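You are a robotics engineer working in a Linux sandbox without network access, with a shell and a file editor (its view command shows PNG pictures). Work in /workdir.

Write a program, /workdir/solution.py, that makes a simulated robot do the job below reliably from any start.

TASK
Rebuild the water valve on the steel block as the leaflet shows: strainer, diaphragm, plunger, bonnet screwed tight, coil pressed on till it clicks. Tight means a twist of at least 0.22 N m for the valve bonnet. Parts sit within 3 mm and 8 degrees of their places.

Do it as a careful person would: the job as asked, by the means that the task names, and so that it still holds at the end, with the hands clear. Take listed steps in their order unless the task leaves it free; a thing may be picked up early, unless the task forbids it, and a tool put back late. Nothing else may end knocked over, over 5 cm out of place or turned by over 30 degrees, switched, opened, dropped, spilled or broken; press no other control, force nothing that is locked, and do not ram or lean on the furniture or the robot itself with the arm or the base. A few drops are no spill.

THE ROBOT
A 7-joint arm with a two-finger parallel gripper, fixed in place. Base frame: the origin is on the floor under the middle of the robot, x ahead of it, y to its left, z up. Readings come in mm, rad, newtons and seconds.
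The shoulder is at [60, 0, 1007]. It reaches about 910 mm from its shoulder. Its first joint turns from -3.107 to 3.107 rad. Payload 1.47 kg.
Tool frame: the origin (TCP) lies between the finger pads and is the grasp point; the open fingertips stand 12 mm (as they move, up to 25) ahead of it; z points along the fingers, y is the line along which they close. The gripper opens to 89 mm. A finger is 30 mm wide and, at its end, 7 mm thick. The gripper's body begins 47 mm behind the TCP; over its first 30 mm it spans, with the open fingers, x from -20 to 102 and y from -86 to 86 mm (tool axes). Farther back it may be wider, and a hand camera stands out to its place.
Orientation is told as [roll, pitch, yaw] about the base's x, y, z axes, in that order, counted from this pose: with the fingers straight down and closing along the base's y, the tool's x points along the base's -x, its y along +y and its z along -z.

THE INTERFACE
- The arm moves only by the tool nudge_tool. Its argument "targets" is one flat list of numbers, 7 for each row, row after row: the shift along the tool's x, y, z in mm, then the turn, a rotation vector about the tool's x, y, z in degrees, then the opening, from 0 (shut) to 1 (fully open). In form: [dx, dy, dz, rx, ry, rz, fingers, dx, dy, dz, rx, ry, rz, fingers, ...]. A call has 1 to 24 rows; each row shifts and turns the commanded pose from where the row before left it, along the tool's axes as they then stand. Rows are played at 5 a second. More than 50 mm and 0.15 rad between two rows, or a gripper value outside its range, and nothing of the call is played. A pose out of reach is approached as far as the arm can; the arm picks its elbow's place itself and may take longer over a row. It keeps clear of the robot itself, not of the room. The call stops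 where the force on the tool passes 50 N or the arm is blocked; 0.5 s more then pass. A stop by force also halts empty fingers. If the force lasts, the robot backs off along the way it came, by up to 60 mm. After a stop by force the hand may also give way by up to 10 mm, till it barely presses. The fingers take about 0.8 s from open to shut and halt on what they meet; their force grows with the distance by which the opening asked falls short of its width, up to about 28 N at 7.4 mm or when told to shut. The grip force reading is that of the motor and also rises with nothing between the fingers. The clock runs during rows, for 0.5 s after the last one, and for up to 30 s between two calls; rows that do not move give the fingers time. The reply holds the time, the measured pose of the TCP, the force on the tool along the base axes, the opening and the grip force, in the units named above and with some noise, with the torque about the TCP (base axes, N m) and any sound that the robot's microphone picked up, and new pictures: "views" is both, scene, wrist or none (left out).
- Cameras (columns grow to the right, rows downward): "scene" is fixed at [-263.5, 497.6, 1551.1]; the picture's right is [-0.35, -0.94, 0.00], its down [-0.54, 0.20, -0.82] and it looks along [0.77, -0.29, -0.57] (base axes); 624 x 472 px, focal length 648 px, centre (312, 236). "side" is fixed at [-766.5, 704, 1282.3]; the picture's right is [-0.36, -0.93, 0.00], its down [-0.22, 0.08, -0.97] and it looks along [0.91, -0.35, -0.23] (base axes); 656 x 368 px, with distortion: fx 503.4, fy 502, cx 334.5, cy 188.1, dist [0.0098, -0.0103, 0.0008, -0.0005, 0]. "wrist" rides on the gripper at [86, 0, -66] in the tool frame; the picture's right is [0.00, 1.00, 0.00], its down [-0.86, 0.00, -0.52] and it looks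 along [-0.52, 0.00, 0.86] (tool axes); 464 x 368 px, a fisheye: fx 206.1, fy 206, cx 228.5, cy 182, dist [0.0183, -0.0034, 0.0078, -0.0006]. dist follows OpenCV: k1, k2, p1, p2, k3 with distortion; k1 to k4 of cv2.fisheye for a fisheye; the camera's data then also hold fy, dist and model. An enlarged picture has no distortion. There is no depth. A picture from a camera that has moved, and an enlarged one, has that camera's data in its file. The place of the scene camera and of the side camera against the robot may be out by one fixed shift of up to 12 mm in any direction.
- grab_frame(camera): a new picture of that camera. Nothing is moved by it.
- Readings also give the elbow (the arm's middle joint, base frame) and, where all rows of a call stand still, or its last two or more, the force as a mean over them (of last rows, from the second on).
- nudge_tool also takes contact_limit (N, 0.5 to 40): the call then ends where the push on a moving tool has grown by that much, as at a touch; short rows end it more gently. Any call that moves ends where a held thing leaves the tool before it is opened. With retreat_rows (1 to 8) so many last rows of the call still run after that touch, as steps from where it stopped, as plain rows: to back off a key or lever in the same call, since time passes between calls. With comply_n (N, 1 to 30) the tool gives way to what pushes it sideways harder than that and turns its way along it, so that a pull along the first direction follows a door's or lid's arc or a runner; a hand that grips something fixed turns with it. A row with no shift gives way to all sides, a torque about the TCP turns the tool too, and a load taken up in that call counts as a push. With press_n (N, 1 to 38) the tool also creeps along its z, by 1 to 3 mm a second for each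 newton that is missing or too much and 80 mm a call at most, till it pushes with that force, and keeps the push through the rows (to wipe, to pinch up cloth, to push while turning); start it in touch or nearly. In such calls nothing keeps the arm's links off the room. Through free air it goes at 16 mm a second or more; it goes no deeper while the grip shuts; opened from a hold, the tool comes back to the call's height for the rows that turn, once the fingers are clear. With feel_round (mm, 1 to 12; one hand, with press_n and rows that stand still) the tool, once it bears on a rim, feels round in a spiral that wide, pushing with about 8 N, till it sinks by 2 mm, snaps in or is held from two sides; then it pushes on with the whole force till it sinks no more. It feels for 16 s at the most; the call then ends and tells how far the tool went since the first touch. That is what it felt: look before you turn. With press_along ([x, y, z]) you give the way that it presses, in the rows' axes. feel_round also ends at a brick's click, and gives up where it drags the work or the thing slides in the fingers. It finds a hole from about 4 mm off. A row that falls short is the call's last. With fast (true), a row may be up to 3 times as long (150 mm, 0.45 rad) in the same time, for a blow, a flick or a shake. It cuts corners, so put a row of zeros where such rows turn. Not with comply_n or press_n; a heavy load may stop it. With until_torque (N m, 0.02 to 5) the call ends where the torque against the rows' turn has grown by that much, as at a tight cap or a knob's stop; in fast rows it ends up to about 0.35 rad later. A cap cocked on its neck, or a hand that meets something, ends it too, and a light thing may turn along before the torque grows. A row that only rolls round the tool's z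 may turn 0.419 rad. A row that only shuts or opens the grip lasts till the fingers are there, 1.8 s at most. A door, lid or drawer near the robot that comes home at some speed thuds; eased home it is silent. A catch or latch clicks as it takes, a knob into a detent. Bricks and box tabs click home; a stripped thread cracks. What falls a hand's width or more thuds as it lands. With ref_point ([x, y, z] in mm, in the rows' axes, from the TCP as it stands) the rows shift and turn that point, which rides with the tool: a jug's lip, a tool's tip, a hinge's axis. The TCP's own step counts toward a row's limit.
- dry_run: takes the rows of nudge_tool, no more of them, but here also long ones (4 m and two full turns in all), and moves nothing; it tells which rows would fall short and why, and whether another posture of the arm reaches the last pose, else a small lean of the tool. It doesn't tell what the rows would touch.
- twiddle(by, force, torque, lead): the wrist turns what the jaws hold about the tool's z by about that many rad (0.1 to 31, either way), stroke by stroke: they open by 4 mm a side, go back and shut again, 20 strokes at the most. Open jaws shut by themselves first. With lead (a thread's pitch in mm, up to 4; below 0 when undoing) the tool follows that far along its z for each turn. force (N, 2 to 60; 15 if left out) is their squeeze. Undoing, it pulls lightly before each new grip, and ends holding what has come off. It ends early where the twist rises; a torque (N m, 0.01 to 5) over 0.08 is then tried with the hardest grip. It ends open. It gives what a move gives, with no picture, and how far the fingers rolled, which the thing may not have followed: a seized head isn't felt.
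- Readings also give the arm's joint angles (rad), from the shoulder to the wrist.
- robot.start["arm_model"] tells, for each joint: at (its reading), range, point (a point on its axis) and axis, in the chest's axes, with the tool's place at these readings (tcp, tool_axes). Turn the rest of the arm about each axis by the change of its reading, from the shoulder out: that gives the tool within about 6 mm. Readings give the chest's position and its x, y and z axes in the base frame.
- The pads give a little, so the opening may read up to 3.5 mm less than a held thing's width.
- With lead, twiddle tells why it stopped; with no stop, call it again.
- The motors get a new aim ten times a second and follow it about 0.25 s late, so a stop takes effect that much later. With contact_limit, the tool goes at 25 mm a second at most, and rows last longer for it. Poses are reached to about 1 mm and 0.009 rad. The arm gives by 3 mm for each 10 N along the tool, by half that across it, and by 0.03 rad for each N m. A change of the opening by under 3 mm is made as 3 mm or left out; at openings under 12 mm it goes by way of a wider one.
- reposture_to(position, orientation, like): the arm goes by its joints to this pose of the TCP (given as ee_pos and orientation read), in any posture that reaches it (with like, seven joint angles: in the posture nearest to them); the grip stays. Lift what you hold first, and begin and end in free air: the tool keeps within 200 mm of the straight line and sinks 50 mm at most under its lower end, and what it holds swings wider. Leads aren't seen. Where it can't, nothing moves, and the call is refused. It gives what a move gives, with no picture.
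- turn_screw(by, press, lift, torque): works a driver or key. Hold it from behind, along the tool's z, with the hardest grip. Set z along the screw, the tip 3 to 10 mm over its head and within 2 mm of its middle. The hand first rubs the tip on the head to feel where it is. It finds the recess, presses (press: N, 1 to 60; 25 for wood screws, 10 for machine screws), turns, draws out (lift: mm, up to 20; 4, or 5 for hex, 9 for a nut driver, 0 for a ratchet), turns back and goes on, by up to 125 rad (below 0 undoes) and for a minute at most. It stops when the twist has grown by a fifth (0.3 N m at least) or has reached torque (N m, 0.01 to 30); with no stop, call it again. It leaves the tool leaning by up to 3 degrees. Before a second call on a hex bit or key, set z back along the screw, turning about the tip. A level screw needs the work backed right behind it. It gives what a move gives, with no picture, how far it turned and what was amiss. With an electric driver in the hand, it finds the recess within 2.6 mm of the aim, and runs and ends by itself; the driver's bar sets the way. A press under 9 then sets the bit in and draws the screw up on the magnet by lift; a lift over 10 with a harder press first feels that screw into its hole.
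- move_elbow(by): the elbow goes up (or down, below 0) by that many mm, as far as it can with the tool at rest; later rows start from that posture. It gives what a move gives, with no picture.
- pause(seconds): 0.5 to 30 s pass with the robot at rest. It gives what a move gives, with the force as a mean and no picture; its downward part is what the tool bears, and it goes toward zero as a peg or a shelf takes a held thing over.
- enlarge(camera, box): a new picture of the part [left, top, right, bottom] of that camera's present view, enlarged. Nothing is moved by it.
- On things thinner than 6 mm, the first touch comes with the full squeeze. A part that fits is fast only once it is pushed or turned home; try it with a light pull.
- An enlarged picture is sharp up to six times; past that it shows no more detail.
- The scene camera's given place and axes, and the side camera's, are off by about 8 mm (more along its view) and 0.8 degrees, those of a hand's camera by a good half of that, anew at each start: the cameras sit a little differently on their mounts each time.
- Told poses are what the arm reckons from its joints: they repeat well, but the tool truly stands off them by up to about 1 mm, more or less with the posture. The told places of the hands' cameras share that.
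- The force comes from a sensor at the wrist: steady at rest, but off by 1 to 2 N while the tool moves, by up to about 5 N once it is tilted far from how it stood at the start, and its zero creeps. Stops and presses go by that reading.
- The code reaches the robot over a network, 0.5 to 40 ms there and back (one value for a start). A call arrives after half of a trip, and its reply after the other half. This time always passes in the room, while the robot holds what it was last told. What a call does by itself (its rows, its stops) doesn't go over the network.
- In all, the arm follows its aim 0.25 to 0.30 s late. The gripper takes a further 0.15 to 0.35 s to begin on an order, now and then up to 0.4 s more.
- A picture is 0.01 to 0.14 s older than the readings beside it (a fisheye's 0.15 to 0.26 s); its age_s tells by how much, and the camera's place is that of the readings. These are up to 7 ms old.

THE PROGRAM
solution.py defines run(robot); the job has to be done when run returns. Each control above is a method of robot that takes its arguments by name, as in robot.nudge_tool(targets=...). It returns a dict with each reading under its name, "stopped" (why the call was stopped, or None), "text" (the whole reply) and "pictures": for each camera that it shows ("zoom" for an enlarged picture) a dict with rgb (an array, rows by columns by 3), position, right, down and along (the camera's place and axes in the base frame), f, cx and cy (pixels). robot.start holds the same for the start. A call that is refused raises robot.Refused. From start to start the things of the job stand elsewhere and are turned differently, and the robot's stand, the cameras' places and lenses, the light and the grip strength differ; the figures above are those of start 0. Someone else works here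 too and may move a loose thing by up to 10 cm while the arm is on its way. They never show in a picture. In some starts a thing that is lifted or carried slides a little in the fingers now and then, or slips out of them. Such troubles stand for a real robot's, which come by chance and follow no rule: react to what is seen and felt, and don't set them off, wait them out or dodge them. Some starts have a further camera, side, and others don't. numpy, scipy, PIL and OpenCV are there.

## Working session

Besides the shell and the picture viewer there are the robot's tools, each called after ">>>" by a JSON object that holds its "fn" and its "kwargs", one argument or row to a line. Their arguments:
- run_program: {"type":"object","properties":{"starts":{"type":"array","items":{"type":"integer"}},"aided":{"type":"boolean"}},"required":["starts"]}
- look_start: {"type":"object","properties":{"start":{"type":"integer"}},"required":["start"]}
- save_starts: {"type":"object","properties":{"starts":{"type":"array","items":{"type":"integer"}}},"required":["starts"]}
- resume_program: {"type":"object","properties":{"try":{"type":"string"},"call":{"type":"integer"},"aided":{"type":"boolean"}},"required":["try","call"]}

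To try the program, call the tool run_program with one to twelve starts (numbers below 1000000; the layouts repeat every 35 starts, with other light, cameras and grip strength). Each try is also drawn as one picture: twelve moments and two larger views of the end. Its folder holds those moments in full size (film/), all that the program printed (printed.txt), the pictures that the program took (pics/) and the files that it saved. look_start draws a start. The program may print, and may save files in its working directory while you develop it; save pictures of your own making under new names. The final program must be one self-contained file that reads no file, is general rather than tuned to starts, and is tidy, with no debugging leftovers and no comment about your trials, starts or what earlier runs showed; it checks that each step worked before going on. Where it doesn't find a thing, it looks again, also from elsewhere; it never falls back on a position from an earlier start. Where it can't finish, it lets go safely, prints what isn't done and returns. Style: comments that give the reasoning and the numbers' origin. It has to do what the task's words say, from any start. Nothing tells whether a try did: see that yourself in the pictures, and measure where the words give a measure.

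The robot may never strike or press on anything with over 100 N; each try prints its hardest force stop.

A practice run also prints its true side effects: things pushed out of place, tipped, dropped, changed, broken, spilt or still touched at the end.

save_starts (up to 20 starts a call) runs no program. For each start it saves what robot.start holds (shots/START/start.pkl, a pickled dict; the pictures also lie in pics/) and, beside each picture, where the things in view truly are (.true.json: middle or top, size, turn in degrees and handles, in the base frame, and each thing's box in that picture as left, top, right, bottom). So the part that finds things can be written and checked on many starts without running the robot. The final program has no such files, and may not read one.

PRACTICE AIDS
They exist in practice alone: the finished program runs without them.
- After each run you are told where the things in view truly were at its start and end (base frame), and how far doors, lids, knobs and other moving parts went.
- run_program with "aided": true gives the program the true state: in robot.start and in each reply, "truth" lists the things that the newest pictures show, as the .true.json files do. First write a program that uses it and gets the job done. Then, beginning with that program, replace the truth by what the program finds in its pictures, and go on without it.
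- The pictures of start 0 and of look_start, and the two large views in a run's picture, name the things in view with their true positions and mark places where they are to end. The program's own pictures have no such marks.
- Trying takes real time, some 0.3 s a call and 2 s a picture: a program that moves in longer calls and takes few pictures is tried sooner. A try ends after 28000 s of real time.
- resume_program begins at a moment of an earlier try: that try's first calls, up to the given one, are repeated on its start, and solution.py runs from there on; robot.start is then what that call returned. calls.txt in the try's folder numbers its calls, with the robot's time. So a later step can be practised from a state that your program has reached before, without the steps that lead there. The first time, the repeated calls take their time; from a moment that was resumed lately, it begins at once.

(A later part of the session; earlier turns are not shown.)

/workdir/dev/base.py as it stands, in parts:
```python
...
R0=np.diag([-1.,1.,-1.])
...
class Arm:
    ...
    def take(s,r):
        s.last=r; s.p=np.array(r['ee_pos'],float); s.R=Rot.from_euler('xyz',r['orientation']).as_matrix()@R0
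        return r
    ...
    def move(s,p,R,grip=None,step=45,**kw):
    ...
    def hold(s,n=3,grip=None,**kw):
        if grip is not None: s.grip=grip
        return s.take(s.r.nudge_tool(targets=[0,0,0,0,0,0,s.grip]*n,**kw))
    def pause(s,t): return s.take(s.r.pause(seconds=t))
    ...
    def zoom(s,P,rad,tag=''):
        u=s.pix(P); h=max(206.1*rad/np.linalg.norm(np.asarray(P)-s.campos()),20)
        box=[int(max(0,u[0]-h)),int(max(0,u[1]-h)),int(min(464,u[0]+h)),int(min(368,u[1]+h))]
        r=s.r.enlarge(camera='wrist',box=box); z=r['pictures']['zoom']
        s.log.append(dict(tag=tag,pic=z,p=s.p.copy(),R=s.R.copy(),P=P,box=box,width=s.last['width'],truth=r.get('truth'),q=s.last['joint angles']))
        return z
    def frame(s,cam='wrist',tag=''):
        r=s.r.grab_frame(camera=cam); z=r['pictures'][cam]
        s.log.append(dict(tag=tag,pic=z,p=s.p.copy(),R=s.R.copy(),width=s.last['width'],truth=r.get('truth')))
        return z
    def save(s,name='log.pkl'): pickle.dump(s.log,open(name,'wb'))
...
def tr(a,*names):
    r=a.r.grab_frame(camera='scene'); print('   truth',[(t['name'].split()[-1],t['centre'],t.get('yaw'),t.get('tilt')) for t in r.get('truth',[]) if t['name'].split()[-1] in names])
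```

View /workdir/v/a.png

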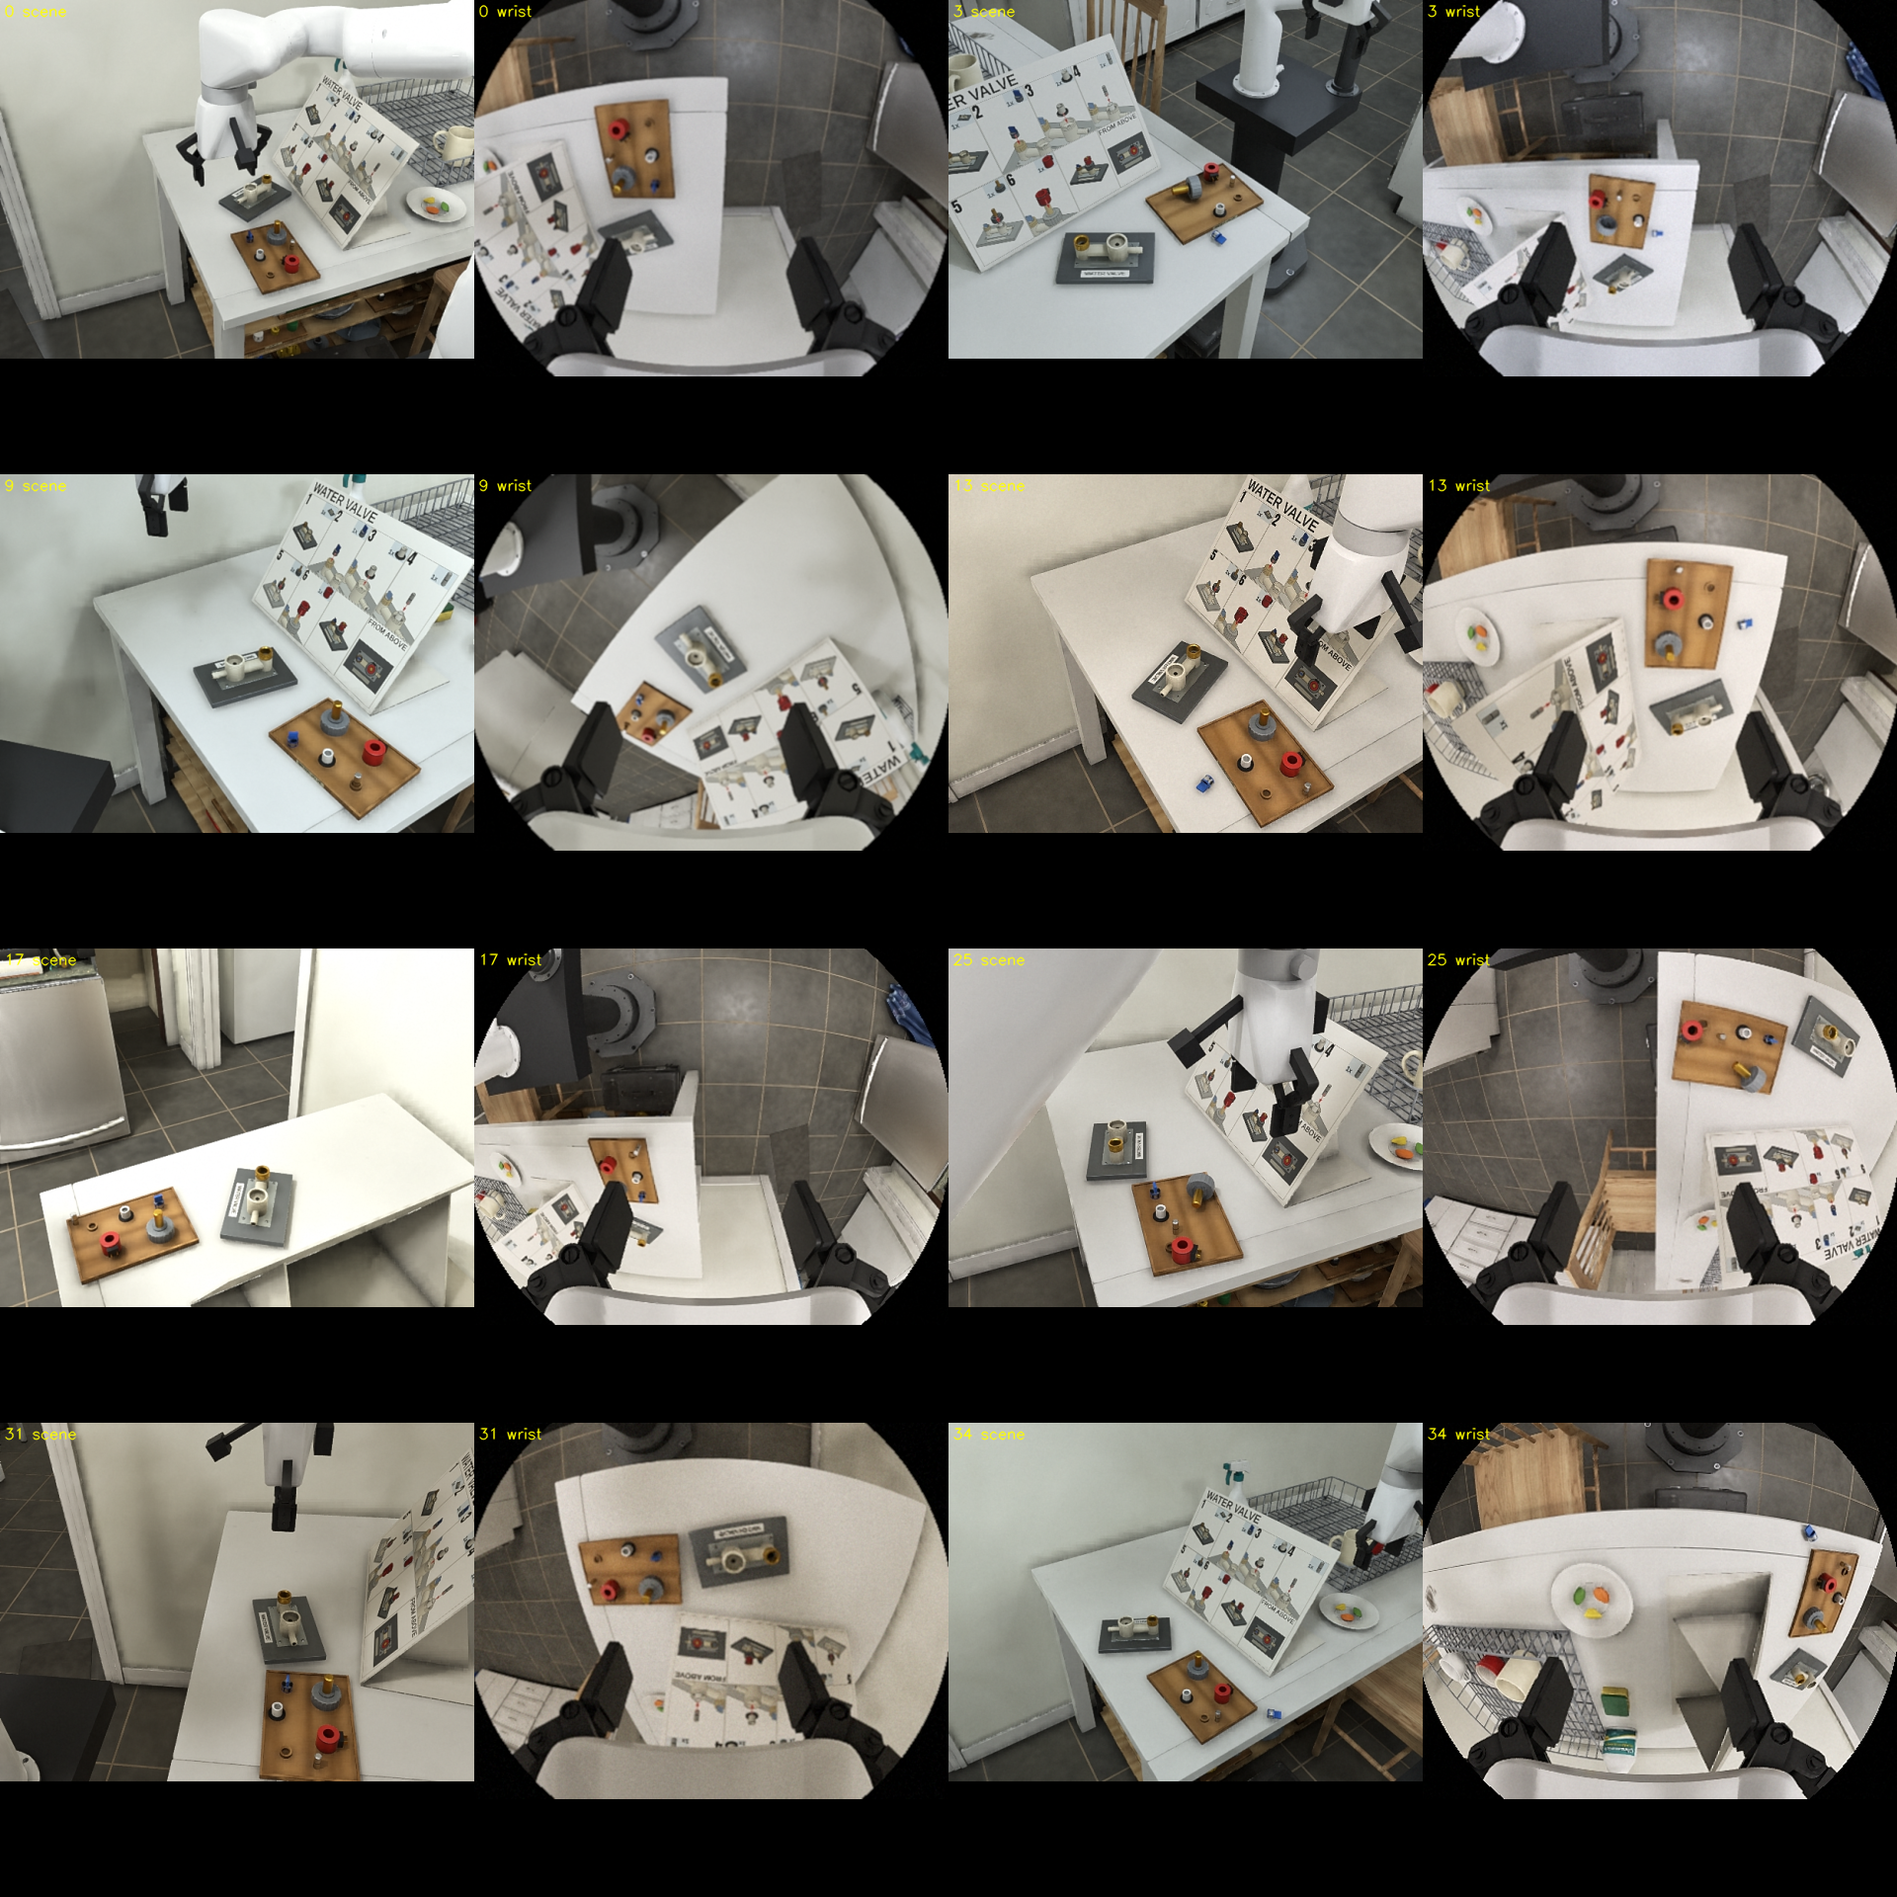

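View /workdir/v/b.png

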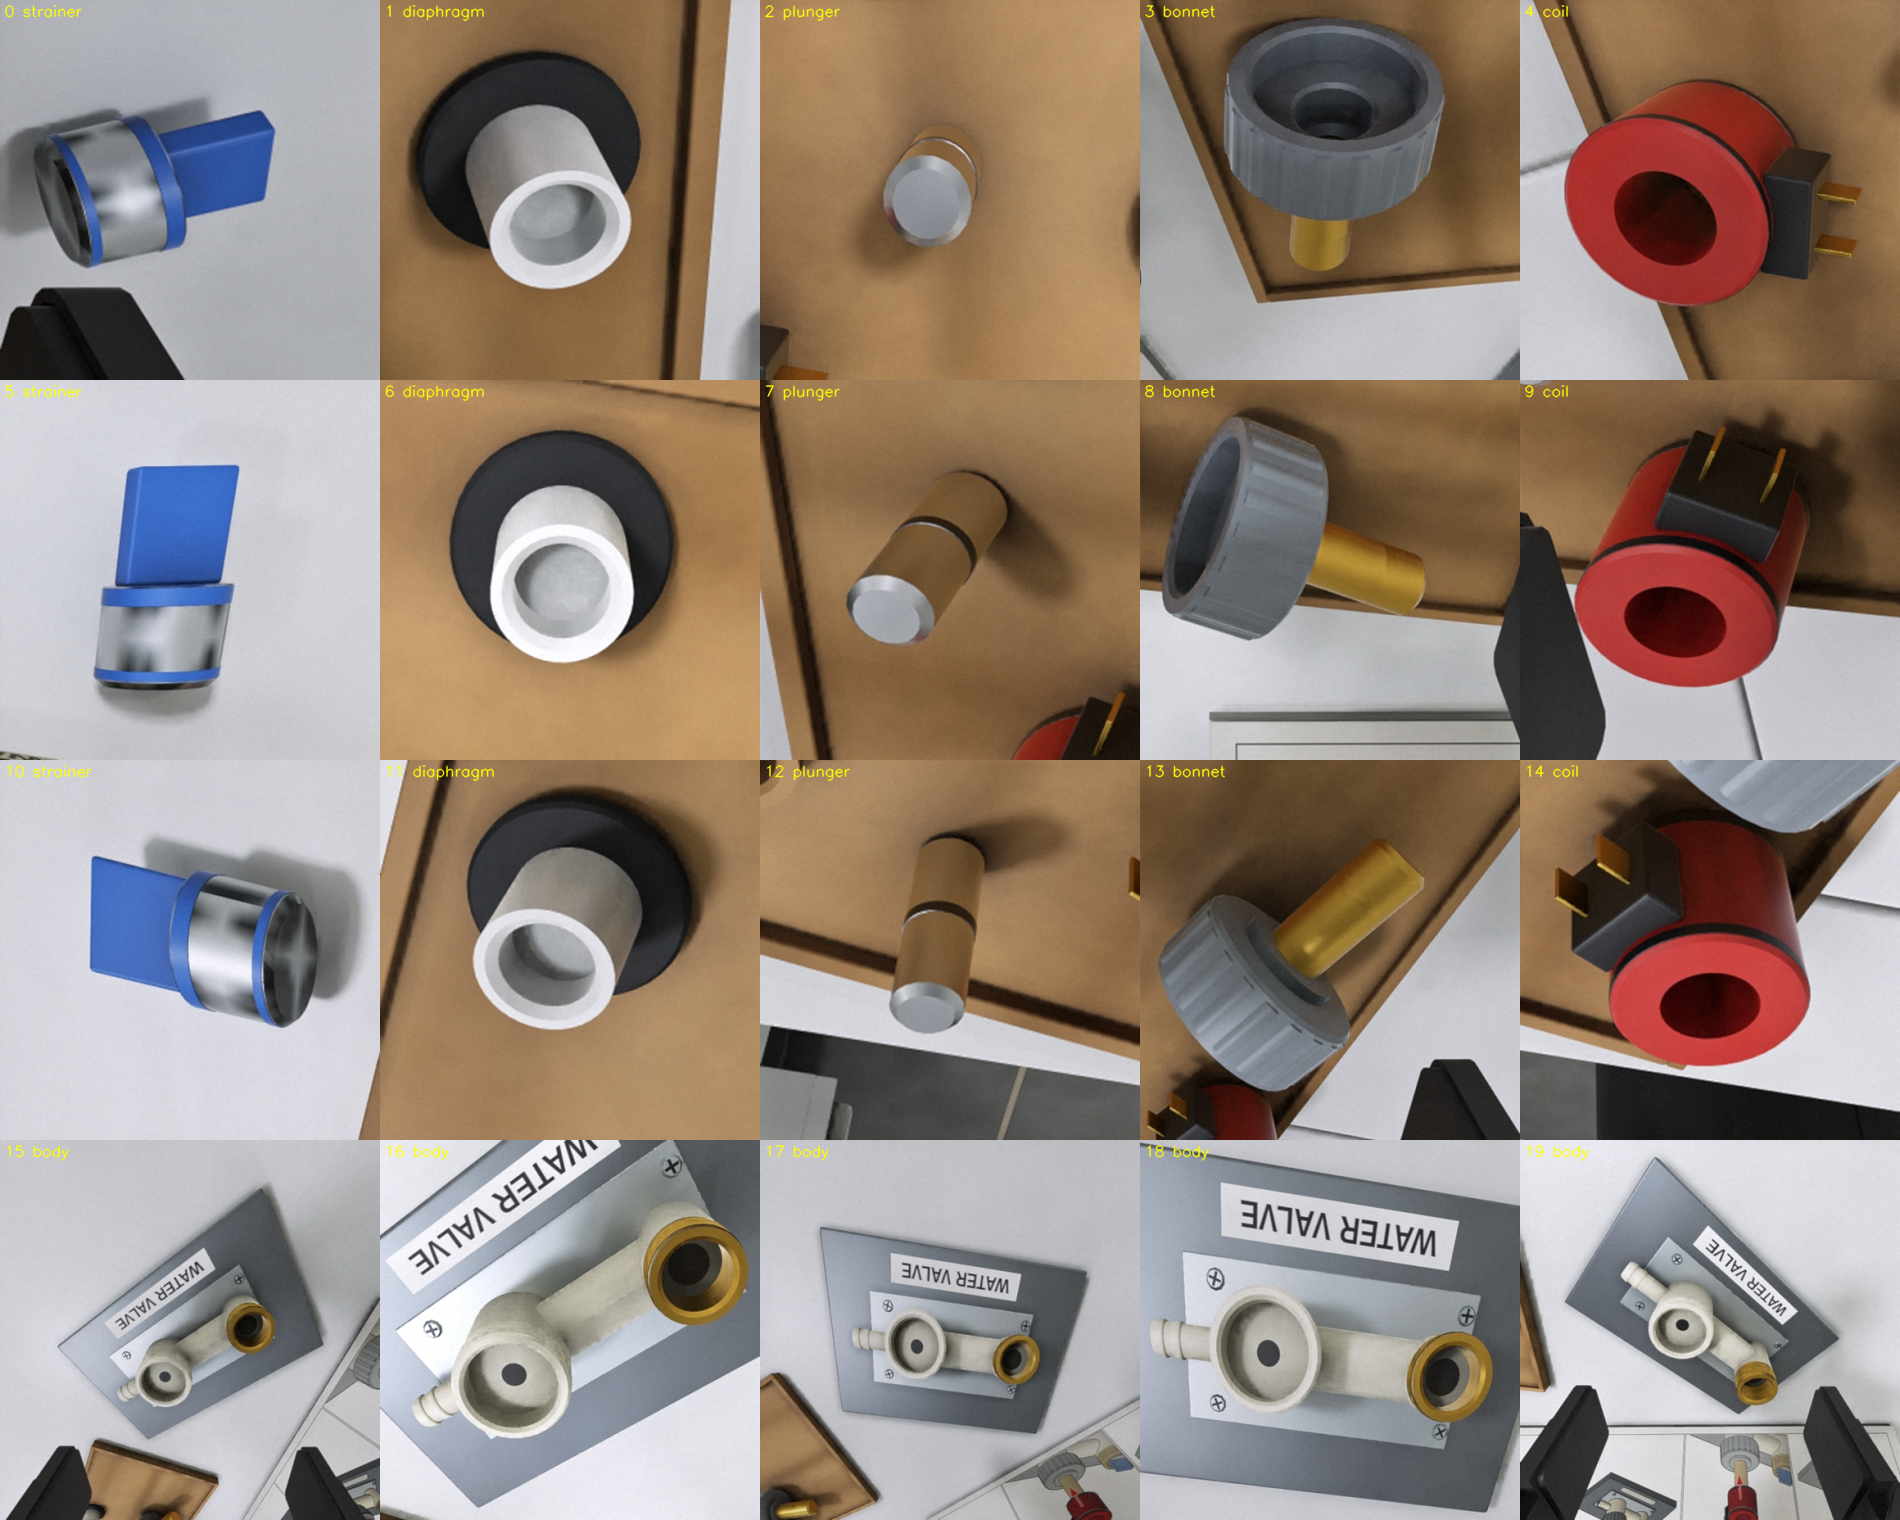

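```bash
cd /workdir; python3 - <<'E'
import pickle,numpy as np,json
d=pickle.load(open('shots/0/start.pkl','rb'))
print(d.keys()); print(json.dumps(d['arm_model'],indent=0,default=lambda x:x.tolist())[:3000].replace('\n',' '))
print({k:(v if k!='rgb' else 0) for k,v in d['pictures']['wrist'].items()})
print(json.load(open('shots/4/pics/000_scene.true.json')))
E
cat runs/014_start19/calls.txt | tail -22 | cut -c1-260; cat runs/014_start19/printed.txt | cut -c1-400; cat solution.py | tail -32; python3 -c "import cv2,scipy,numpy;print(cv2.__version__,scipy.__version__,numpy.__version__)"
```

```text
dict_keys(['stopped', 'text', 't', 'ee_pos', 'orientation', 'wrist_force', 'ft_torque', 'width', 'finger_force', 'joint angles', 'elbow', 'chest position', 'chest axes', 'pictures', 'arm_model'])
{ "at": [ 0.6161, -0.06964, -0.00017, 1.85755, 0.00035, 1.35176, -2.52444 ], "range": [ [ -3.05433, 3.05433 ], [ -2.02458, 2.05949 ], [ -3.05433, 3.05433 ], [ -0.05236, 3.15905 ], [ -3.05433, 3.05433 ], [ -1.65806, 3.10669 ], [ -3.05433, 3.05433 ] ], "point": [ [ 60.0, 0.0, 0.0 ], [ 60.0, 0.0, 0.0 ], [ 43.4, -11.8, 292.3 ], [ 86.1, 18.5, 295.9 ], [ 372.7, 221.4, 297.8 ], [ 372.7, 221.4, 297.8 ], [ 434.9, 265.4, 201.0 ] ], "axis": [ [ 0.0, 0.0, 1.0 ], [ -0.5779, 0.8161, 0.0 ], [ -0.0568, -0.0402, 0.9976 ], [ -0.5778, 0.8162, 0.0 ], [ 0.7971, 0.5642, -0.2154 ], [ -0.5777, 0.8162, 0.0003 ], [ 0.0014, 0.0013, -1.0 ] ], "slides": [ false, false, false, false, false, false, false ], "tcp": [ 435.1, 265.6, 51.2 ], "tool_axes": [ [ -1.0, 0.0013, -0.0014 ], [ 0.0013, 1.0, 0.0013 ], [ 0.0014, 0.0013, -1.0 ] ] }
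{'position': array([ 348.1,  265.9, 1124.2]), 'right': array([7.e-04, 1.e+00, 8.e-04]), 'down': array([ 0.8554, -0.0011,  0.5179]), 'along': array([ 5.179e-01,  3.000e-04, -8.554e-01]), 'f': 206.1, 'cx': 228.5, 'cy': 182.0, 'fy': 206.0, 'dist': array([ 0.0183, -0.0034,  0.0078, -0.0006]), 'model': 'fisheye', 'age_s': 0.237, 'rgb': 0}
{'time_s': 0.0, 'things': [{'name': 'water valve body', 'centre': [678.0, 272.0, 778.0], 'size': [170.0, 110.0, 56.0], 'yaw': -163.0, 'tilt': 0, 'foot_top_z': [750.0, 806.0], 'box': [275, 245, 373, 306]}, {'name': 'inlet strainer', 'centre': [509.0, 339.0, 771.0], 'size': [18.0, 18.0, 27.0], 'yaw': 176.0, 'tilt': 0, 'foot_top_z': [758.0, 785.0], 'box': [343, 318, 353, 335]}, {'name': 'valve diaphragm', 'centre': [447.0, 344.0, 768.0], 'size': [28.0, 28.0, 20.0], 'yaw': 176.0, 'tilt': 0, 'foot_top_z': [758.0, 778.0], 'box': [359, 340, 375, 357]}, {'name': 'valve plunger', 'centre': [361.0, 272.0, 772.0], 'size': [10.0, 10.0, 28.0], 'yaw': -85.0, 'tilt': 0, 'foot_top_z': [758.0, 786.0], 'box': [429, 350, 436, 366]}, {'name': 'valve bonnet', 'centre': [487.0, 279.0, 786.0], 'size': [46.0, 46.0, 56.0], 'yaw': 176.0, 'tilt': 0, 'foot_top_z': [758.0, 814.0], 'box': [368, 300, 395, 334]}, {'name': 'solenoid coil', 'centre': [402.0, 285.0, 772.0], 'size': [32.0, 38.0, 28.0], 'yaw': 176.0, 'tilt': 0, 'foot_top_z': [758.0, 786.0], 'box': [399, 336, 424, 360]}, {'name': 'carrot top', 'centre': [447.0, -168.0, 762.0], 'size': [36.0, 22.0, 14.0], 'yaw': -150.0, 'tilt': 9, 'foot_top_z': [753.0, 771.0], 'box': [547, 254, 564, 263]}, {'name': 'scrap saucer', 'centre': [460.0, -190.0, 760.0], 'size': [150.0, 148.0, 20.0], 'yaw': 0.0, 'tilt': 0, 'foot_top_z': [750.0, 770.0], 'box': [521, 231, 591, 270]}, {'name': 'celery stub', 'centre': [448.0, -210.0, 762.0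], 'size': [36.0, 22.0, 14.0], 'yaw': -30.0, 'tilt': 8, 'foot_top_z': [753.0, 772.0], 'box': [562, 247, 573, 258]}, {'name': 'lemon peel', 'centre': [485.0, -190.0, 763.0], 'size': [36.0, 22.0, 14.0], 'yaw': 90.0, 'tilt': 6, 'foot_top_z': [754.0, 771.0], 'box': [540, 243, 553, 251]}, {'name': 'water valve leaflet', 'centre': [717.0, 40.0, 883.0], 'size': [420.0, 193.0, 265.0], 'yaw': 170.0, 'tilt': 0, 'foot_top_z': [750.0, 1015.0], 'box': [319, 92, 494, 298]}]}
174 283.8 s enlarge
175 288.5 s nudge_tool
176 289.5 s pause
177 290.5 s pause
178 290.6 s enlarge
179 291.9 s nudge_tool
180 293.3 s nudge_tool
181 294.7 s nudge_tool
182 296.1 s nudge_tool
183 297.5 s nudge_tool
184 298.8 s nudge_tool
185 299.9 s pause
186 299.9 s enlarge
187 300.9 s nudge_tool
188 302.0 s nudge_tool
189 303.2 s nudge_tool
190 304.2 s pause
191 304.2 s enlarge
192 305.8 s nudge_tool
193 306.9 s nudge_tool
194 308.0 s pause
195 308.0 s enlarge
   err [ 0.37  0.57 -0.1 ] [-0.1  -0.23 -0.03]
   err [-0.63 -0.13  0.1 ] [-0.1  -0.23 -0.03]
   err [ 0.17  0.77 -0.1 ] [-0.1  -0.23 -0.03]
   err [ 0.07 -0.53  0.1 ] [-0.1  -0.23 -0.03]
grip | t: 271.4 ; ee_pos: [406.6, 126.4, 790.4] ; orientation: [-0.004, 0.002, -1.518] ; wrist_force: [0.0, 0.0, 0.1] ; mean force: [0.02, -0.01, 0.05] ; ft_torque: [-0.01, 0.01, 0.01] ; width: 31.9 ; finger_force: 27.8 ; joint angles: [0.079, 0.023, 0.269, 2.609, -0.005, 0.513, -1.271] ; joints allow a turn about the tool's z of: [4.189, -1.745] {"joints allow a turn about the tool's z of": [4.18
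   err [-0.04 -0.1   0.6 ] [ 0.01 -0.26 -0.29]
   err [-0.04 -0.1   0.6 ] [ 0.01 -0.26 -0.29]
   err [-0.24  0.2  -0.4 ] [ 0.01 -0.26 -0.29]
   err [-0.24  0.2  -0.4 ] [ 0.01 -0.26 -0.29]
STOP stopped in row 21: the force on the tool changed by as much as was asked; the commanded pose now lies on the row's line, as far along as the tool got
ins | t: 288.5 ; ee_pos: [661.7, 130.6, 850.3] ; orientation: [-0.004, -0.002, -2.002] ; wrist_force: [0.1, 0.1, 0.3] ; ft_torque: [0.0, 0.02, 0.0] ; width: 31.9 ; finger_force: 27.7 ; joint angles: [0.089, 0.614, 0.161, 1.532, -0.108, 1.005, -0.862] ; joints allow a turn about the tool's z of: [4.363, -2.443] ; stopped in row 21: the force on the tool changed by as much as was asked; the commande
p | t: 289.5 ; ee_pos: [661.4, 130.5, 850.3] ; orientation: [-0.002, 0.0, -2.002] ; wrist_force: [1.2, 1.5, -0.3] ; mean force: [0.83, 0.84, -0.08] ; ft_torque: [0.01, -0.01, 0.0] ; width: 31.9 ; finger_force: 27.4 ; joint angles: [0.087, 0.611, 0.161, 1.538, -0.108, 1.002, -0.862] {}
press 5 | t: 291.9 ; ee_pos: [661.9, 130.4, 850.2] ; orientation: [-0.002, 0.0, -2.002] ; wrist_force: [-0.9, 0.7, 4.6] ; mean force: [-0.6, 0.85, 3.7] ; ft_torque: [0.0, 0.05, 0.0] ; width: 31.9 ; finger_force: 27.8 ; joint angles: [0.087, 0.614, 0.161, 1.536, -0.108, 1.004, -0.862] ; joints allow a turn about the tool's z of: [4.363, -2.618] {"joints allow a turn about the tool's z of": [4.363, 
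press 8 | t: 293.3 ; ee_pos: [661.8, 130.5, 850.2] ; orientation: [0.0, 0.002, -2.002] ; wrist_force: [-1.4, 1.0, 7.2] ; mean force: [-1.28, 1.02, 6.52] ; ft_torque: [0.01, 0.08, 0.01] ; width: 31.9 ; finger_force: 28.0 ; joint angles: [0.087, 0.613, 0.161, 1.538, -0.108, 1.0, -0.862] ; joints allow a turn about the tool's z of: [4.363, -2.618] {"joints allow a turn about the tool's z of": [4.363,
press 12 | t: 294.7 ; ee_pos: [662.0, 130.6, 850.1] ; orientation: [0.0, 0.002, -2.002] ; wrist_force: [-3.6, 0.6, 11.4] ; mean force: [-3.19, 0.65, 10.5] ; ft_torque: [-0.01, 0.13, 0.0] ; width: 31.9 ; finger_force: 27.8 ; joint angles: [0.087, 0.614, 0.161, 1.536, -0.108, 1.0, -0.862] ; joints allow a turn about the tool's z of: [4.363, -2.618] {"joints allow a turn about the tool's z of": [4.36
press 16 | t: 296.1 ; ee_pos: [662.2, 130.8, 849.9] ; orientation: [0.002, 0.002, -2.002] ; wrist_force: [-6.5, -0.1, 16.1] ; mean force: [-5.71, 0.06, 14.71] ; ft_torque: [-0.03, 0.19, 0.01] ; width: 31.9 ; finger_force: 27.9 ; joint angles: [0.087, 0.614, 0.161, 1.536, -0.108, 0.998, -0.862] ; joints allow a turn about the tool's z of: [4.363, -2.618] {"joints allow a turn about the tool's z of"
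press 20 | t: 297.5 ; ee_pos: [662.4, 131.2, 847.7] ; orientation: [0.003, 0.004, -2.002] ; wrist_force: [-5.2, 0.6, 16.7] ; mean force: [-6.09, 0.11, 16.49] ; ft_torque: [-0.03, 0.2, 0.0] ; width: 31.9 ; finger_force: 28.0 ; joint angles: [0.087, 0.616, 0.161, 1.539, -0.11, 0.99, -0.86] ; joints allow a turn about the tool's z of: [4.363, -2.618] {"joints allow a turn about the tool's z of": [4.3
press 25 | t: 298.8 ; ee_pos: [662.1, 131.8, 838.6] ; orientation: [0.002, 0.004, -2.0] ; wrist_force: [-6.2, 1.2, 16.4] ; mean force: [-5.99, 0.69, 16.67] ; ft_torque: [0.0, 0.18, 0.0] ; width: 31.9 ; finger_force: 28.4 ; joint angles: [0.089, 0.63, 0.161, 1.546, -0.112, 0.972, -0.86] ; joints allow a turn about the tool's z of: [4.363, -2.618] ; heard: snap {"joints allow a turn about the tool's
STOP stopped in row 2: the force on the tool changed by as much as was asked; the commanded pose now lies on the row's line, as far along as the tool got
pull | t: 300.9 ; ee_pos: [662.0, 131.8, 838.6] ; orientation: [0.002, 0.006, -2.0] ; wrist_force: [2.7, 2.0, 0.4] ; ft_torque: [0.01, 0.02, 0.0] ; width: 31.9 ; finger_force: 27.7 ; joint angles: [0.087, 0.627, 0.161, 1.552, -0.112, 0.967, -0.86] ; joints allow a turn about the tool's z of: [4.363, -2.618] ; stopped in row 2: the force on the tool changed by as much as was asked; the commanded po
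STOP stopped in row 3: the force on the tool changed by as much as was asked; the commanded pose now lies on the row's line, as far along as the tool got
pull | t: 302.0 ; ee_pos: [662.0, 131.8, 838.5] ; orientation: [0.002, 0.005, -2.002] ; wrist_force: [2.9, 2.2, 0.1] ; ft_torque: [-0.03, 0.01, -0.01] ; width: 31.9 ; finger_force: 28.0 ; joint angles: [0.087, 0.627, 0.161, 1.552, -0.11, 0.969, -0.859] ; joints allow a turn about the tool's z of: [4.363, -2.618] ; stopped in row 3: the force on the tool changed by as much as was asked; the command
STOP stopped in row 3: the force on the tool changed by as much as was asked; the commanded pose now lies on the row's line, as far along as the tool got
pull | t: 303.2 ; ee_pos: [662.0, 131.8, 838.5] ; orientation: [0.002, 0.005, -2.002] ; wrist_force: [2.9, 2.1, -0.1] ; ft_torque: [0.01, -0.02, -0.01] ; width: 31.9 ; finger_force: 28.1 ; joint angles: [0.087, 0.627, 0.162, 1.552, -0.11, 0.969, -0.859] ; joints allow a turn about the tool's z of: [4.363, -2.618] ; stopped in row 3: the force on the tool changed by as much as was asked; the comman
open | t: 305.8 ; ee_pos: [662.0, 131.8, 838.5] ; orientation: [0.0, 0.005, -2.0] ; wrist_force: [0.1, 0.0, 0.0] ; mean force: [0.2, 0.39, 0.24] ; ft_torque: [-0.01, 0.02, 0.0] ; width: 53.6 ; finger_force: 0.1 ; joint angles: [0.087, 0.628, 0.162, 1.55, -0.11, 0.97, -0.86] ; joints allow a turn about the tool's z of: [4.363, -2.618] {"joints allow a turn about the tool's z of": [4.363, -2.618]}
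    for t in robot.start['truth']: T[t['name'].split()[-1]]=t
    return T
def tip(w): return np.sqrt(55**2-(w/2-8.9)**2)-30.04
def show(tag,r): print(tag,'|',' ; '.join(l for l in r['text'].split('\n') if not l.startswith(('chest','elbow'))),{k:r[k] for k in r if k not in ('stopped', 'text', 't', 'ee_pos', 'orientation', 'wrist_force', 'ft_torque', 'width', 'finger_force', 'joint angles', 'elbow', 'chest position', 'chest axes', 'truth', 'pictures','mean force')})
def tr(a,*names):
    r=a.r.grab_frame(camera='scene'); print('   truth',[(t['name'].split()[-1],t['centre'],t.get('yaw'),t.get('tilt')) for t in r.get('truth',[]) if t['name'].split()[-1] in names])
def run(robot):
  a=Arm(robot); a.grip=.7
  try:
    def roll(deg,n,dz=0,**kw):
        return a.take(robot.nudge_tool(targets=[0,0,dz/n,0,0,deg/n,a.grip]*n,**kw))
    def sync(): a.pause(.5); a.cp=a.p.copy(); a.cR=a.R.copy()
    def go(p,yaw,grip=None,fine=0):
        R=down(np.radians(yaw)); p=np.array(p,float); a.move(p,R,grip)
        for i in range(fine):
            a.pause(.5); e=p-a.p; w=Rot.from_matrix(R@a.R.T).as_rotvec()
            print('   err',e.round(2),np.degrees(w).round(2))
            if i<fine-1: a.move(a.cp+e*.7,a.cR)
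    def dz(d,step=45,**kw): return a.move(a.cp+[0,0,d],a.cR,step=step,**kw)
    def inhand(tag): a.pause(.5); a.zoom(a.p+a.R@[0,0,22],42,tag)
    Rb=rotz(np.radians(155.08)); O=np.array([679.6,121.87,750]); CH=O+Rb@[20,0,0]
    dz(70); roll(-190,9); sync(); a.zoom(CH+[0,0,70],50,'bonnet done'); a.zoom(CH+[0,0,60],30,'bonnet done')
    go([406.67,125.87,890],-87,.6); go([406.67,125.87,758+8+24.5],-87,fine=4)
    show('grip',a.hold(1,0)); dz(110); inhand('coil')
    go([*CH[:2],900],-115); go([*CH[:2],854+8+24.5],-115,fine=4); inhand('coil over')
    show('ins',dz(-42,step=2,contact_limit=4)); show('p',a.pause(.5)); inhand('coil in')
    for f in (5,8,12,16,20,25):
        show(f'press {f}',a.hold(4,press_n=f))
    inhand('pressed')
    show('pull',dz(3,step=1,contact_limit=4)); show('pull',dz(6,step=1,contact_limit=4)); show('pull',dz(3,step=1,contact_limit=4));inhand('pulled')
    show('open',a.hold(1,.6)); dz(50); a.pause(.5); a.zoom(CH+[0,0,80],40,'done')
  finally: a.save()
4.12.0 1.16.1 2.3.5
```

```bash
cd /workdir; sed -n 118,150p runs/011_start19/calls.txt | cut -c1-230; cat runs/011_start19/printed.txt | cut -c1-420 | head -40; ls runs/011_start19
```

```text
118 119.4 s nudge_tool
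119 120.3 s nudge_tool
120 121.3 s pause
121 122.1 s nudge_tool
122 123.1 s pause
123 123.9 s nudge_tool
124 124.9 s pause
125 125.9 s pause
126 126.0 s enlarge
127 130.6 s nudge_tool
128 131.6 s pause
129 132.6 s pause
130 132.6 s enlarge
131 132.7 s grab_frame
132 141.2 s twiddle
133 141.2 s grab_frame
134 170.9 s twiddle
135 171.0 s grab_frame
136 200.3 s twiddle
137 200.3 s grab_frame
138 202.3 s nudge_tool
139 202.3 s grab_frame
140 221.1 s twiddle
141 221.2 s grab_frame
142 234.8 s twiddle
143 234.8 s grab_frame
144 255.4 s twiddle
145 255.4 s grab_frame
146 268.0 s twiddle
147 268.1 s grab_frame
148 281.7 s twiddle
149 281.7 s grab_frame
150 298.3 s twiddle
b 202.3 [661.4, 131.3, 824.5] -135.6 -0.508 [0.0, 0.0, -0.4] 0.0 62.0 None None None [] (-12.0, [662.0, 130.0, 823.0]) (155.0, [680.0, 122.0, 778.0])
0.15 221.1 [662.3, 131.1, 823.4] 51.9 2.255 [0.0, 0.0, 0.1] 0.0 67.9 the twist at the wrist rose to the torque asked for 3.264 3 [] (126.0, [662.0, 130.0, 822.0]) (155.0, [680.0, 122.0, 778.0])
0.22 234.8 [662.8, 130.9, 822.8] 24.1 2.698 [0.1, 0.0, 0.1] 0.0 66.7 the twist at the wrist rose to the torque asked for 0.279 2 [] (100.0, [662.0, 130.0, 822.0]) (155.0, [680.0, 122.0, 778.0])
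0.3 255.4 [662.3, 132.0, 822.0] 55.5 2.201 [0.2, -0.2, 0.1] 0.0 67.3 the twist at the wrist rose to the torque asked for 0.349 2 [] (72.0, [661.0, 130.0, 822.0]) (155.0, [680.0, 122.0, 778.0])
0.4 268.0 [662.1, 132.2, 822.1] 56.1 2.192 [0.1, -0.1, -0.2] 0.0 66.7 the twist at the wrist rose to the torque asked for 0.0 2 [] (72.0, [661.0, 130.0, 822.0]) (155.0, [679.0, 122.0, 778.0])
0.5 281.7 [662.3, 132.6, 821.6] 54.3 2.222 [0.2, 0.0, 0.0] 0.01 66.3 the twist at the wrist rose to the torque asked for 0.017 2 [] (73.0, [661.0, 130.0, 822.0]) (155.0, [679.0, 122.0, 778.0])
0.6 298.3 [662.7, 133.5, 821.7] 52.3 2.26 [0.0, 0.1, 0.0] 0.0 67.3 the twist at the wrist rose to the torque asked for 0.942 2 [] (71.0, [661.0, 130.0, 822.0]) (154.0, [679.0, 122.0, 778.0])
0.8 314.6 [660.1, 131.0, 821.7] 27.1 2.662 [0.0, 0.0, -0.1] 0.01 66.7 None 1.501 2 [] (71.0, [660.0, 130.0, 822.0]) (154.0, [678.0, 122.0, 778.0])
1.0 338.8 [659.7, 130.7, 821.5] 61.2 2.117 [0.0, 0.0, 0.1] 0.01 66.3 None 1.501 2 [] (71.0, [660.0, 130.0, 822.0]) (154.0, [678.0, 122.0, 778.0])
1.3 354.8 [660.4, 131.5, 821.9] 35.9 2.52 [0.0, -0.1, 0.1] 0.0 67.3 None 1.501 2 [] (70.0, [660.0, 130.0, 822.0]) (154.0, [678.0, 122.0, 778.0])
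1.8 377.5 [658.8, 131.1, 822.6] 70.3 1.976 [0.2, -0.1, 0.1] 0.0 67.9 None 1.501 2 [] (69.0, [659.0, 131.0, 822.0]) (153.0, [677.0, 121.0, 778.0])
calls.txt
film
film.png
log.pkl
pics
printed.txt
solution.py
```

```bash
cd /workdir; cat > dev/lay.py <<'E'
import json,pickle,os,numpy as np
LAY={}
for s in range(35):
    if not os.path.exists(f'/workdir/shots/{s}/start.pkl'): continue
    T={}
    for c in ('scene','wrist','side'):
        f=f'/workdir/shots/{s}/pics/000_{c}.true.json'
        if os.path.exists(f):
            for t in json.load(open(f))['things']: T[t['name'].split()[-1]]=t
    LAY[s]=T
E
python3 - <<'E'
import sys; sys.path.insert(0,'/workdir/dev')
from lay import *
for s,T in LAY.items():
    b=T['body']; a=np.radians(b['yaw']); c=np.array(b['centre'][:2]); u=np.array([np.cos(a),np.sin(a)])
    f=lambda p:np.linalg.norm(p-[60,0])
    out=f"{s:2d} inlet {f(c-42*u):.0f} chamber {f(c+20*u):.0f} parts {min(f(np.array(T[k]['centre'][:2])) for k in ('strainer','diaphragm','plunger','bonnet','coil')):.0f}-{max(f(np.array(T[k]['centre'][:2])) for k in ('strainer','diaphragm','plunger','bonnet','coil')):.0f}"
    print(out)
E
```

```text
 0 inlet 669 chamber 652 parts 397-523
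 1 inlet 717 chamber 656 parts 368-512
 2 inlet 631 chamber 649 parts 480-626
 3 inlet 715 chamber 684 parts 415-574
 4 inlet 717 chamber 655 parts 406-563
 5 inlet 711 chamber 704 parts 387-536
 6 inlet 702 chamber 645 parts 388-521
 7 inlet 649 chamber 669 parts 371-506
 8 inlet 629 chamber 676 parts 388-534
 9 inlet 566 chamber 509 parts 492-597
10 inlet 718 chamber 697 parts 421-530
11 inlet 639 chamber 665 parts 383-541
12 inlet 707 chamber 664 parts 368-546
13 inlet 667 chamber 666 parts 385-539
14 inlet 648 chamber 667 parts 421-550
15 inlet 592 chamber 639 parts 378-537
16 inlet 595 chamber 625 parts 325-464
17 inlet 649 chamber 596 parts 387-506
18 inlet 679 chamber 631 parts 362-526
19 inlet 666 chamber 616 parts 368-485
21 inlet 646 chamber 678 parts 387-543
22 inlet 660 chamber 602 parts 359-476
23 inlet 645 chamber 664 parts 344-513
24 inlet 670 chamber 609 parts 343-497
25 inlet 573 chamber 634 parts 383-499
26 inlet 646 chamber 663 parts 424-546
27 inlet 601 chamber 658 parts 334-519
28 inlet 718 chamber 697 parts 441-562
29 inlet 696 chamber 673 parts 375-547
30 inlet 755 chamber 698 parts 441-560
31 inlet 564 chamber 532 parts 421-506
32 inlet 658 chamber 598 parts 362-482
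33 inlet 648 chamber 587 parts 328-498
34 inlet 673 chamber 717 parts 326-510
```

```bash
cd /workdir; cat dev/base.py > solution.py; cat >> solution.py <<'E'
def run(robot):
  a=Arm(robot); a.grip=0
  try:
    def sync(): a.pause(.5); a.cp=a.p.copy(); a.cR=a.R.copy()
    def dz(d,step=45,**kw): return a.move(a.cp+[0,0,d],a.cR,step=step,**kw)
    def sh(tag,r): print(tag,r['ee_pos'],r['wrist_force'],r.get('mean force'),r['width'],r['stopped'],r.get('heard'))
    def inhand(tag): a.pause(.5); a.zoom(a.p+a.R@[0,0,22],42,tag)
    sh('open',a.hold(1,.55)); dz(26); sh('close',a.hold(1,18.5/88.7)); inhand('over')
    sh('touch',dz(-12,step=1.5,contact_limit=4)); inhand('touch')
    for i in range(12):
        r=dz(-1); r=a.hold(2); sh(f'step {i}',r)
        if r['wrist_force'][2]>34: break
    inhand('pressed'); dz(40); inhand('done'); tr(a,'coil','bonnet')
    dz(120); sync()
    for rows in ([0,0,-100,0,0,0,.5],[0,400,0,0,0,0,.5,400,0,0,0,0,0,.5],[0,0,0,0,0,170,.5,0,0,0,0,0,170,.5],[0,-200,0,0,0,0,.5,0,-200,0,0,0,0,.5,0,0,0,0,60,0,.5]):
        r=robot.dry_run(targets=rows); print({k:v for k,v in r.items()})
    sc=a.frame('scene'); c=np.array(sc['position']); al=np.array(sc['along']); dn=np.array(sc['down']); ri=np.array(sc['right'])
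    P=c+al*760+dn*90; print(P)
    for name,x in (('side',ri),('side2',-ri),('front',al),('back',-al)):
        z=dn; R=np.c_[x,np.cross(z,x),z]; u,_,vt=np.linalg.svd(R); R=u@vt
        try: a.take(robot.reposture_to(position=list(P),orientation=list(Rot.from_matrix(R@R0.T).as_euler('xyz'))))
        except robot.Refused as e: print(name,e); continue
        sync()
        for g in (1,.55,.2):
            a.hold(1,g); a.pause(.5); 
            r=robot.enlarge(camera='scene',box=[160,60,470,370]); a.log.append(dict(tag=f'{name} {g}',pic=r['pictures']['zoom'],p=a.p.copy(),R=a.R.copy(),width=a.last['width']))
  finally: a.save()
E
```

```text
(no output)
```

>>> {"fn": "resume_program", "kwargs": {
  "try": "014_start19",
  "call": 178,
  "aided": true
}}

```text
start 19: the program ran to its end; ended at 369 s after 89 calls; force stops 0; side effects: none; picture: runs/015_start19/film.png
truly, at the start (base frame, mm): water valve body middle [680.0, 122.0, 778.0], turned 155.0 degrees; inlet strainer middle [505.0, 192.0, 771.0], turned -177.0 degrees; valve diaphragm middle [444.0, 188.0, 768.0], turned -177.0 degrees; valve plunger middle [400.0, 194.0, 772.0], turned 117.0 degrees; valve bonnet middle [492.0, 129.0, 786.0], turned -177.0 degrees; solenoid coil middle [407.0, 123.0, 772.0], turned -177.0 degrees; valve parts board middle [445.0, 154.0, 757.0], turned -177.0 degrees
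truly, at the end (base frame, mm): water valve body middle [680.0, 122.0, 778.0], turned 155.0 degrees; inlet strainer middle [718.0, 104.0, 805.0], turned 155.0 degrees; valve bonnet middle [662.0, 130.0, 821.0], turned 72.0 degrees; solenoid coil middle [660.0, 127.0, 832.0], turned 155.0 degrees; valve parts board middle [445.0, 154.0, 757.0], turned -177.0 degrees; water valve leaflet middle [657.0, -123.0, 883.0], turned 173.0 degrees
, 265.0], 'yaw': 173.0, 'tilt': 0, 'foot_top_z': [750.0, 1015.0]}, {'name': 'valve parts board', 'centre': [445.0, 154.0, 757.0], 'size': [200.0, 140.0, 14.0], 'yaw': -177.0, 'tilt': 0, 'foot_top_z': [750.0, 764.0]}], 'pictures': {}}
{'stopped': None, 'text': 'would fall short: row 2 (row 2: joint 7 at its end (1 is at the shoulder); short by 0.0 mm and 1.396 rad; another posture of the arm reaches the last pose)', 'would fall short': 'row 2 (row 2: joint 7 at its end (1 is at the shoulder); short by 0.0 mm and 1.396 rad; another posture of the arm reaches the last pose)', 'truth': [{'name': 'water valve body', 'centre': [680.0, 122.0, 778.0], 'size': [170.0, 110.0, 56.0], 'yaw': 155.0, 'tilt': 0, 'foot_top_z': [750.0, 806.0]}, {'name': 'inlet strainer', 'centre': [718.0, 104.0, 805.0], 'size': [18.0, 18.0, 27.0], 'yaw': 155.0, 'tilt': 0, 'foot_top_z': [792.0, 819.0]}, {'name': 'valve bonnet', 'centre': [662.0, 130.0, 821.0], 'size': [46.0, 46.0, 56.0], 'yaw': 72.0, 'tilt': 0, 'foot_top_z': [793.0, 849.0]}, {'name': 'solenoid coil', 'centre': [660.0, 127.0, 832.0], 'size': [32.0, 38.0, 28.0], 'yaw': 155.0, 'tilt': 0, 'foot_top_z': [818.0, 846.0]}, {'name': 'water valve leaflet', 'centre': [657.0, -123.0, 883.0], 'size': [420.0, 193.0, 265.0], 'yaw': 173.0, 'tilt': 0, 'foot_top_z': [750.0, 1015.0]}, {'name': 'valve parts board', 'centre':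 [445.0, 154.0, 757.0], 'size': [200.0, 140.0, 14.0], 'yaw': -177.0, 'tilt': 0, 'foot_top_z': [750.0, 764.0]}], 'pictures': {}}
{'stopped': None, 'text': 'every row is in reach', 'every row is in reach': '', 'truth': [{'name': 'water valve body', 'centre': [680.0, 122.0, 778.0], 'size': [170.0, 110.0, 56.0], 'yaw': 155.0, 'tilt': 0, 'foot_top_z': [750.0, 806.0]}, {'name': 'inlet strainer', 'centre': [718.0, 104.0, 805.0], 'size': [18.0, 18.0, 27.0], 'yaw': 155.0, 'tilt': 0, 'foot_top_z': [792.0, 819.0]}, {'name': 'valve bonnet', 'centre': [662.0, 130.0, 821.0], 'size': [46.0, 46.0, 56.0], 'yaw': 72.0, 'tilt': 0, 'foot_top_z': [793.0, 849.0]}, {'name': 'solenoid coil', 'centre': [660.0, 127.0, 832.0], 'size': [32.0, 38.0, 28.0], 'yaw': 155.0, 'tilt': 0, 'foot_top_z': [818.0, 846.0]}, {'name': 'water valve leaflet', 'centre': [657.0, -123.0, 883.0], 'size': [420.0, 193.0, 265.0], 'yaw': 173.0, 'tilt': 0, 'foot_top_z': [750.0, 1015.0]}, {'name': 'valve parts board', 'centre': [445.0, 154.0, 757.0], 'size': [200.0, 140.0, 14.0], 'yaw': -177.0, 'tilt': 0, 'foot_top_z': [750.0, 764.0]}], 'pictures': {}}
[688.699 237.404 894.724]
```

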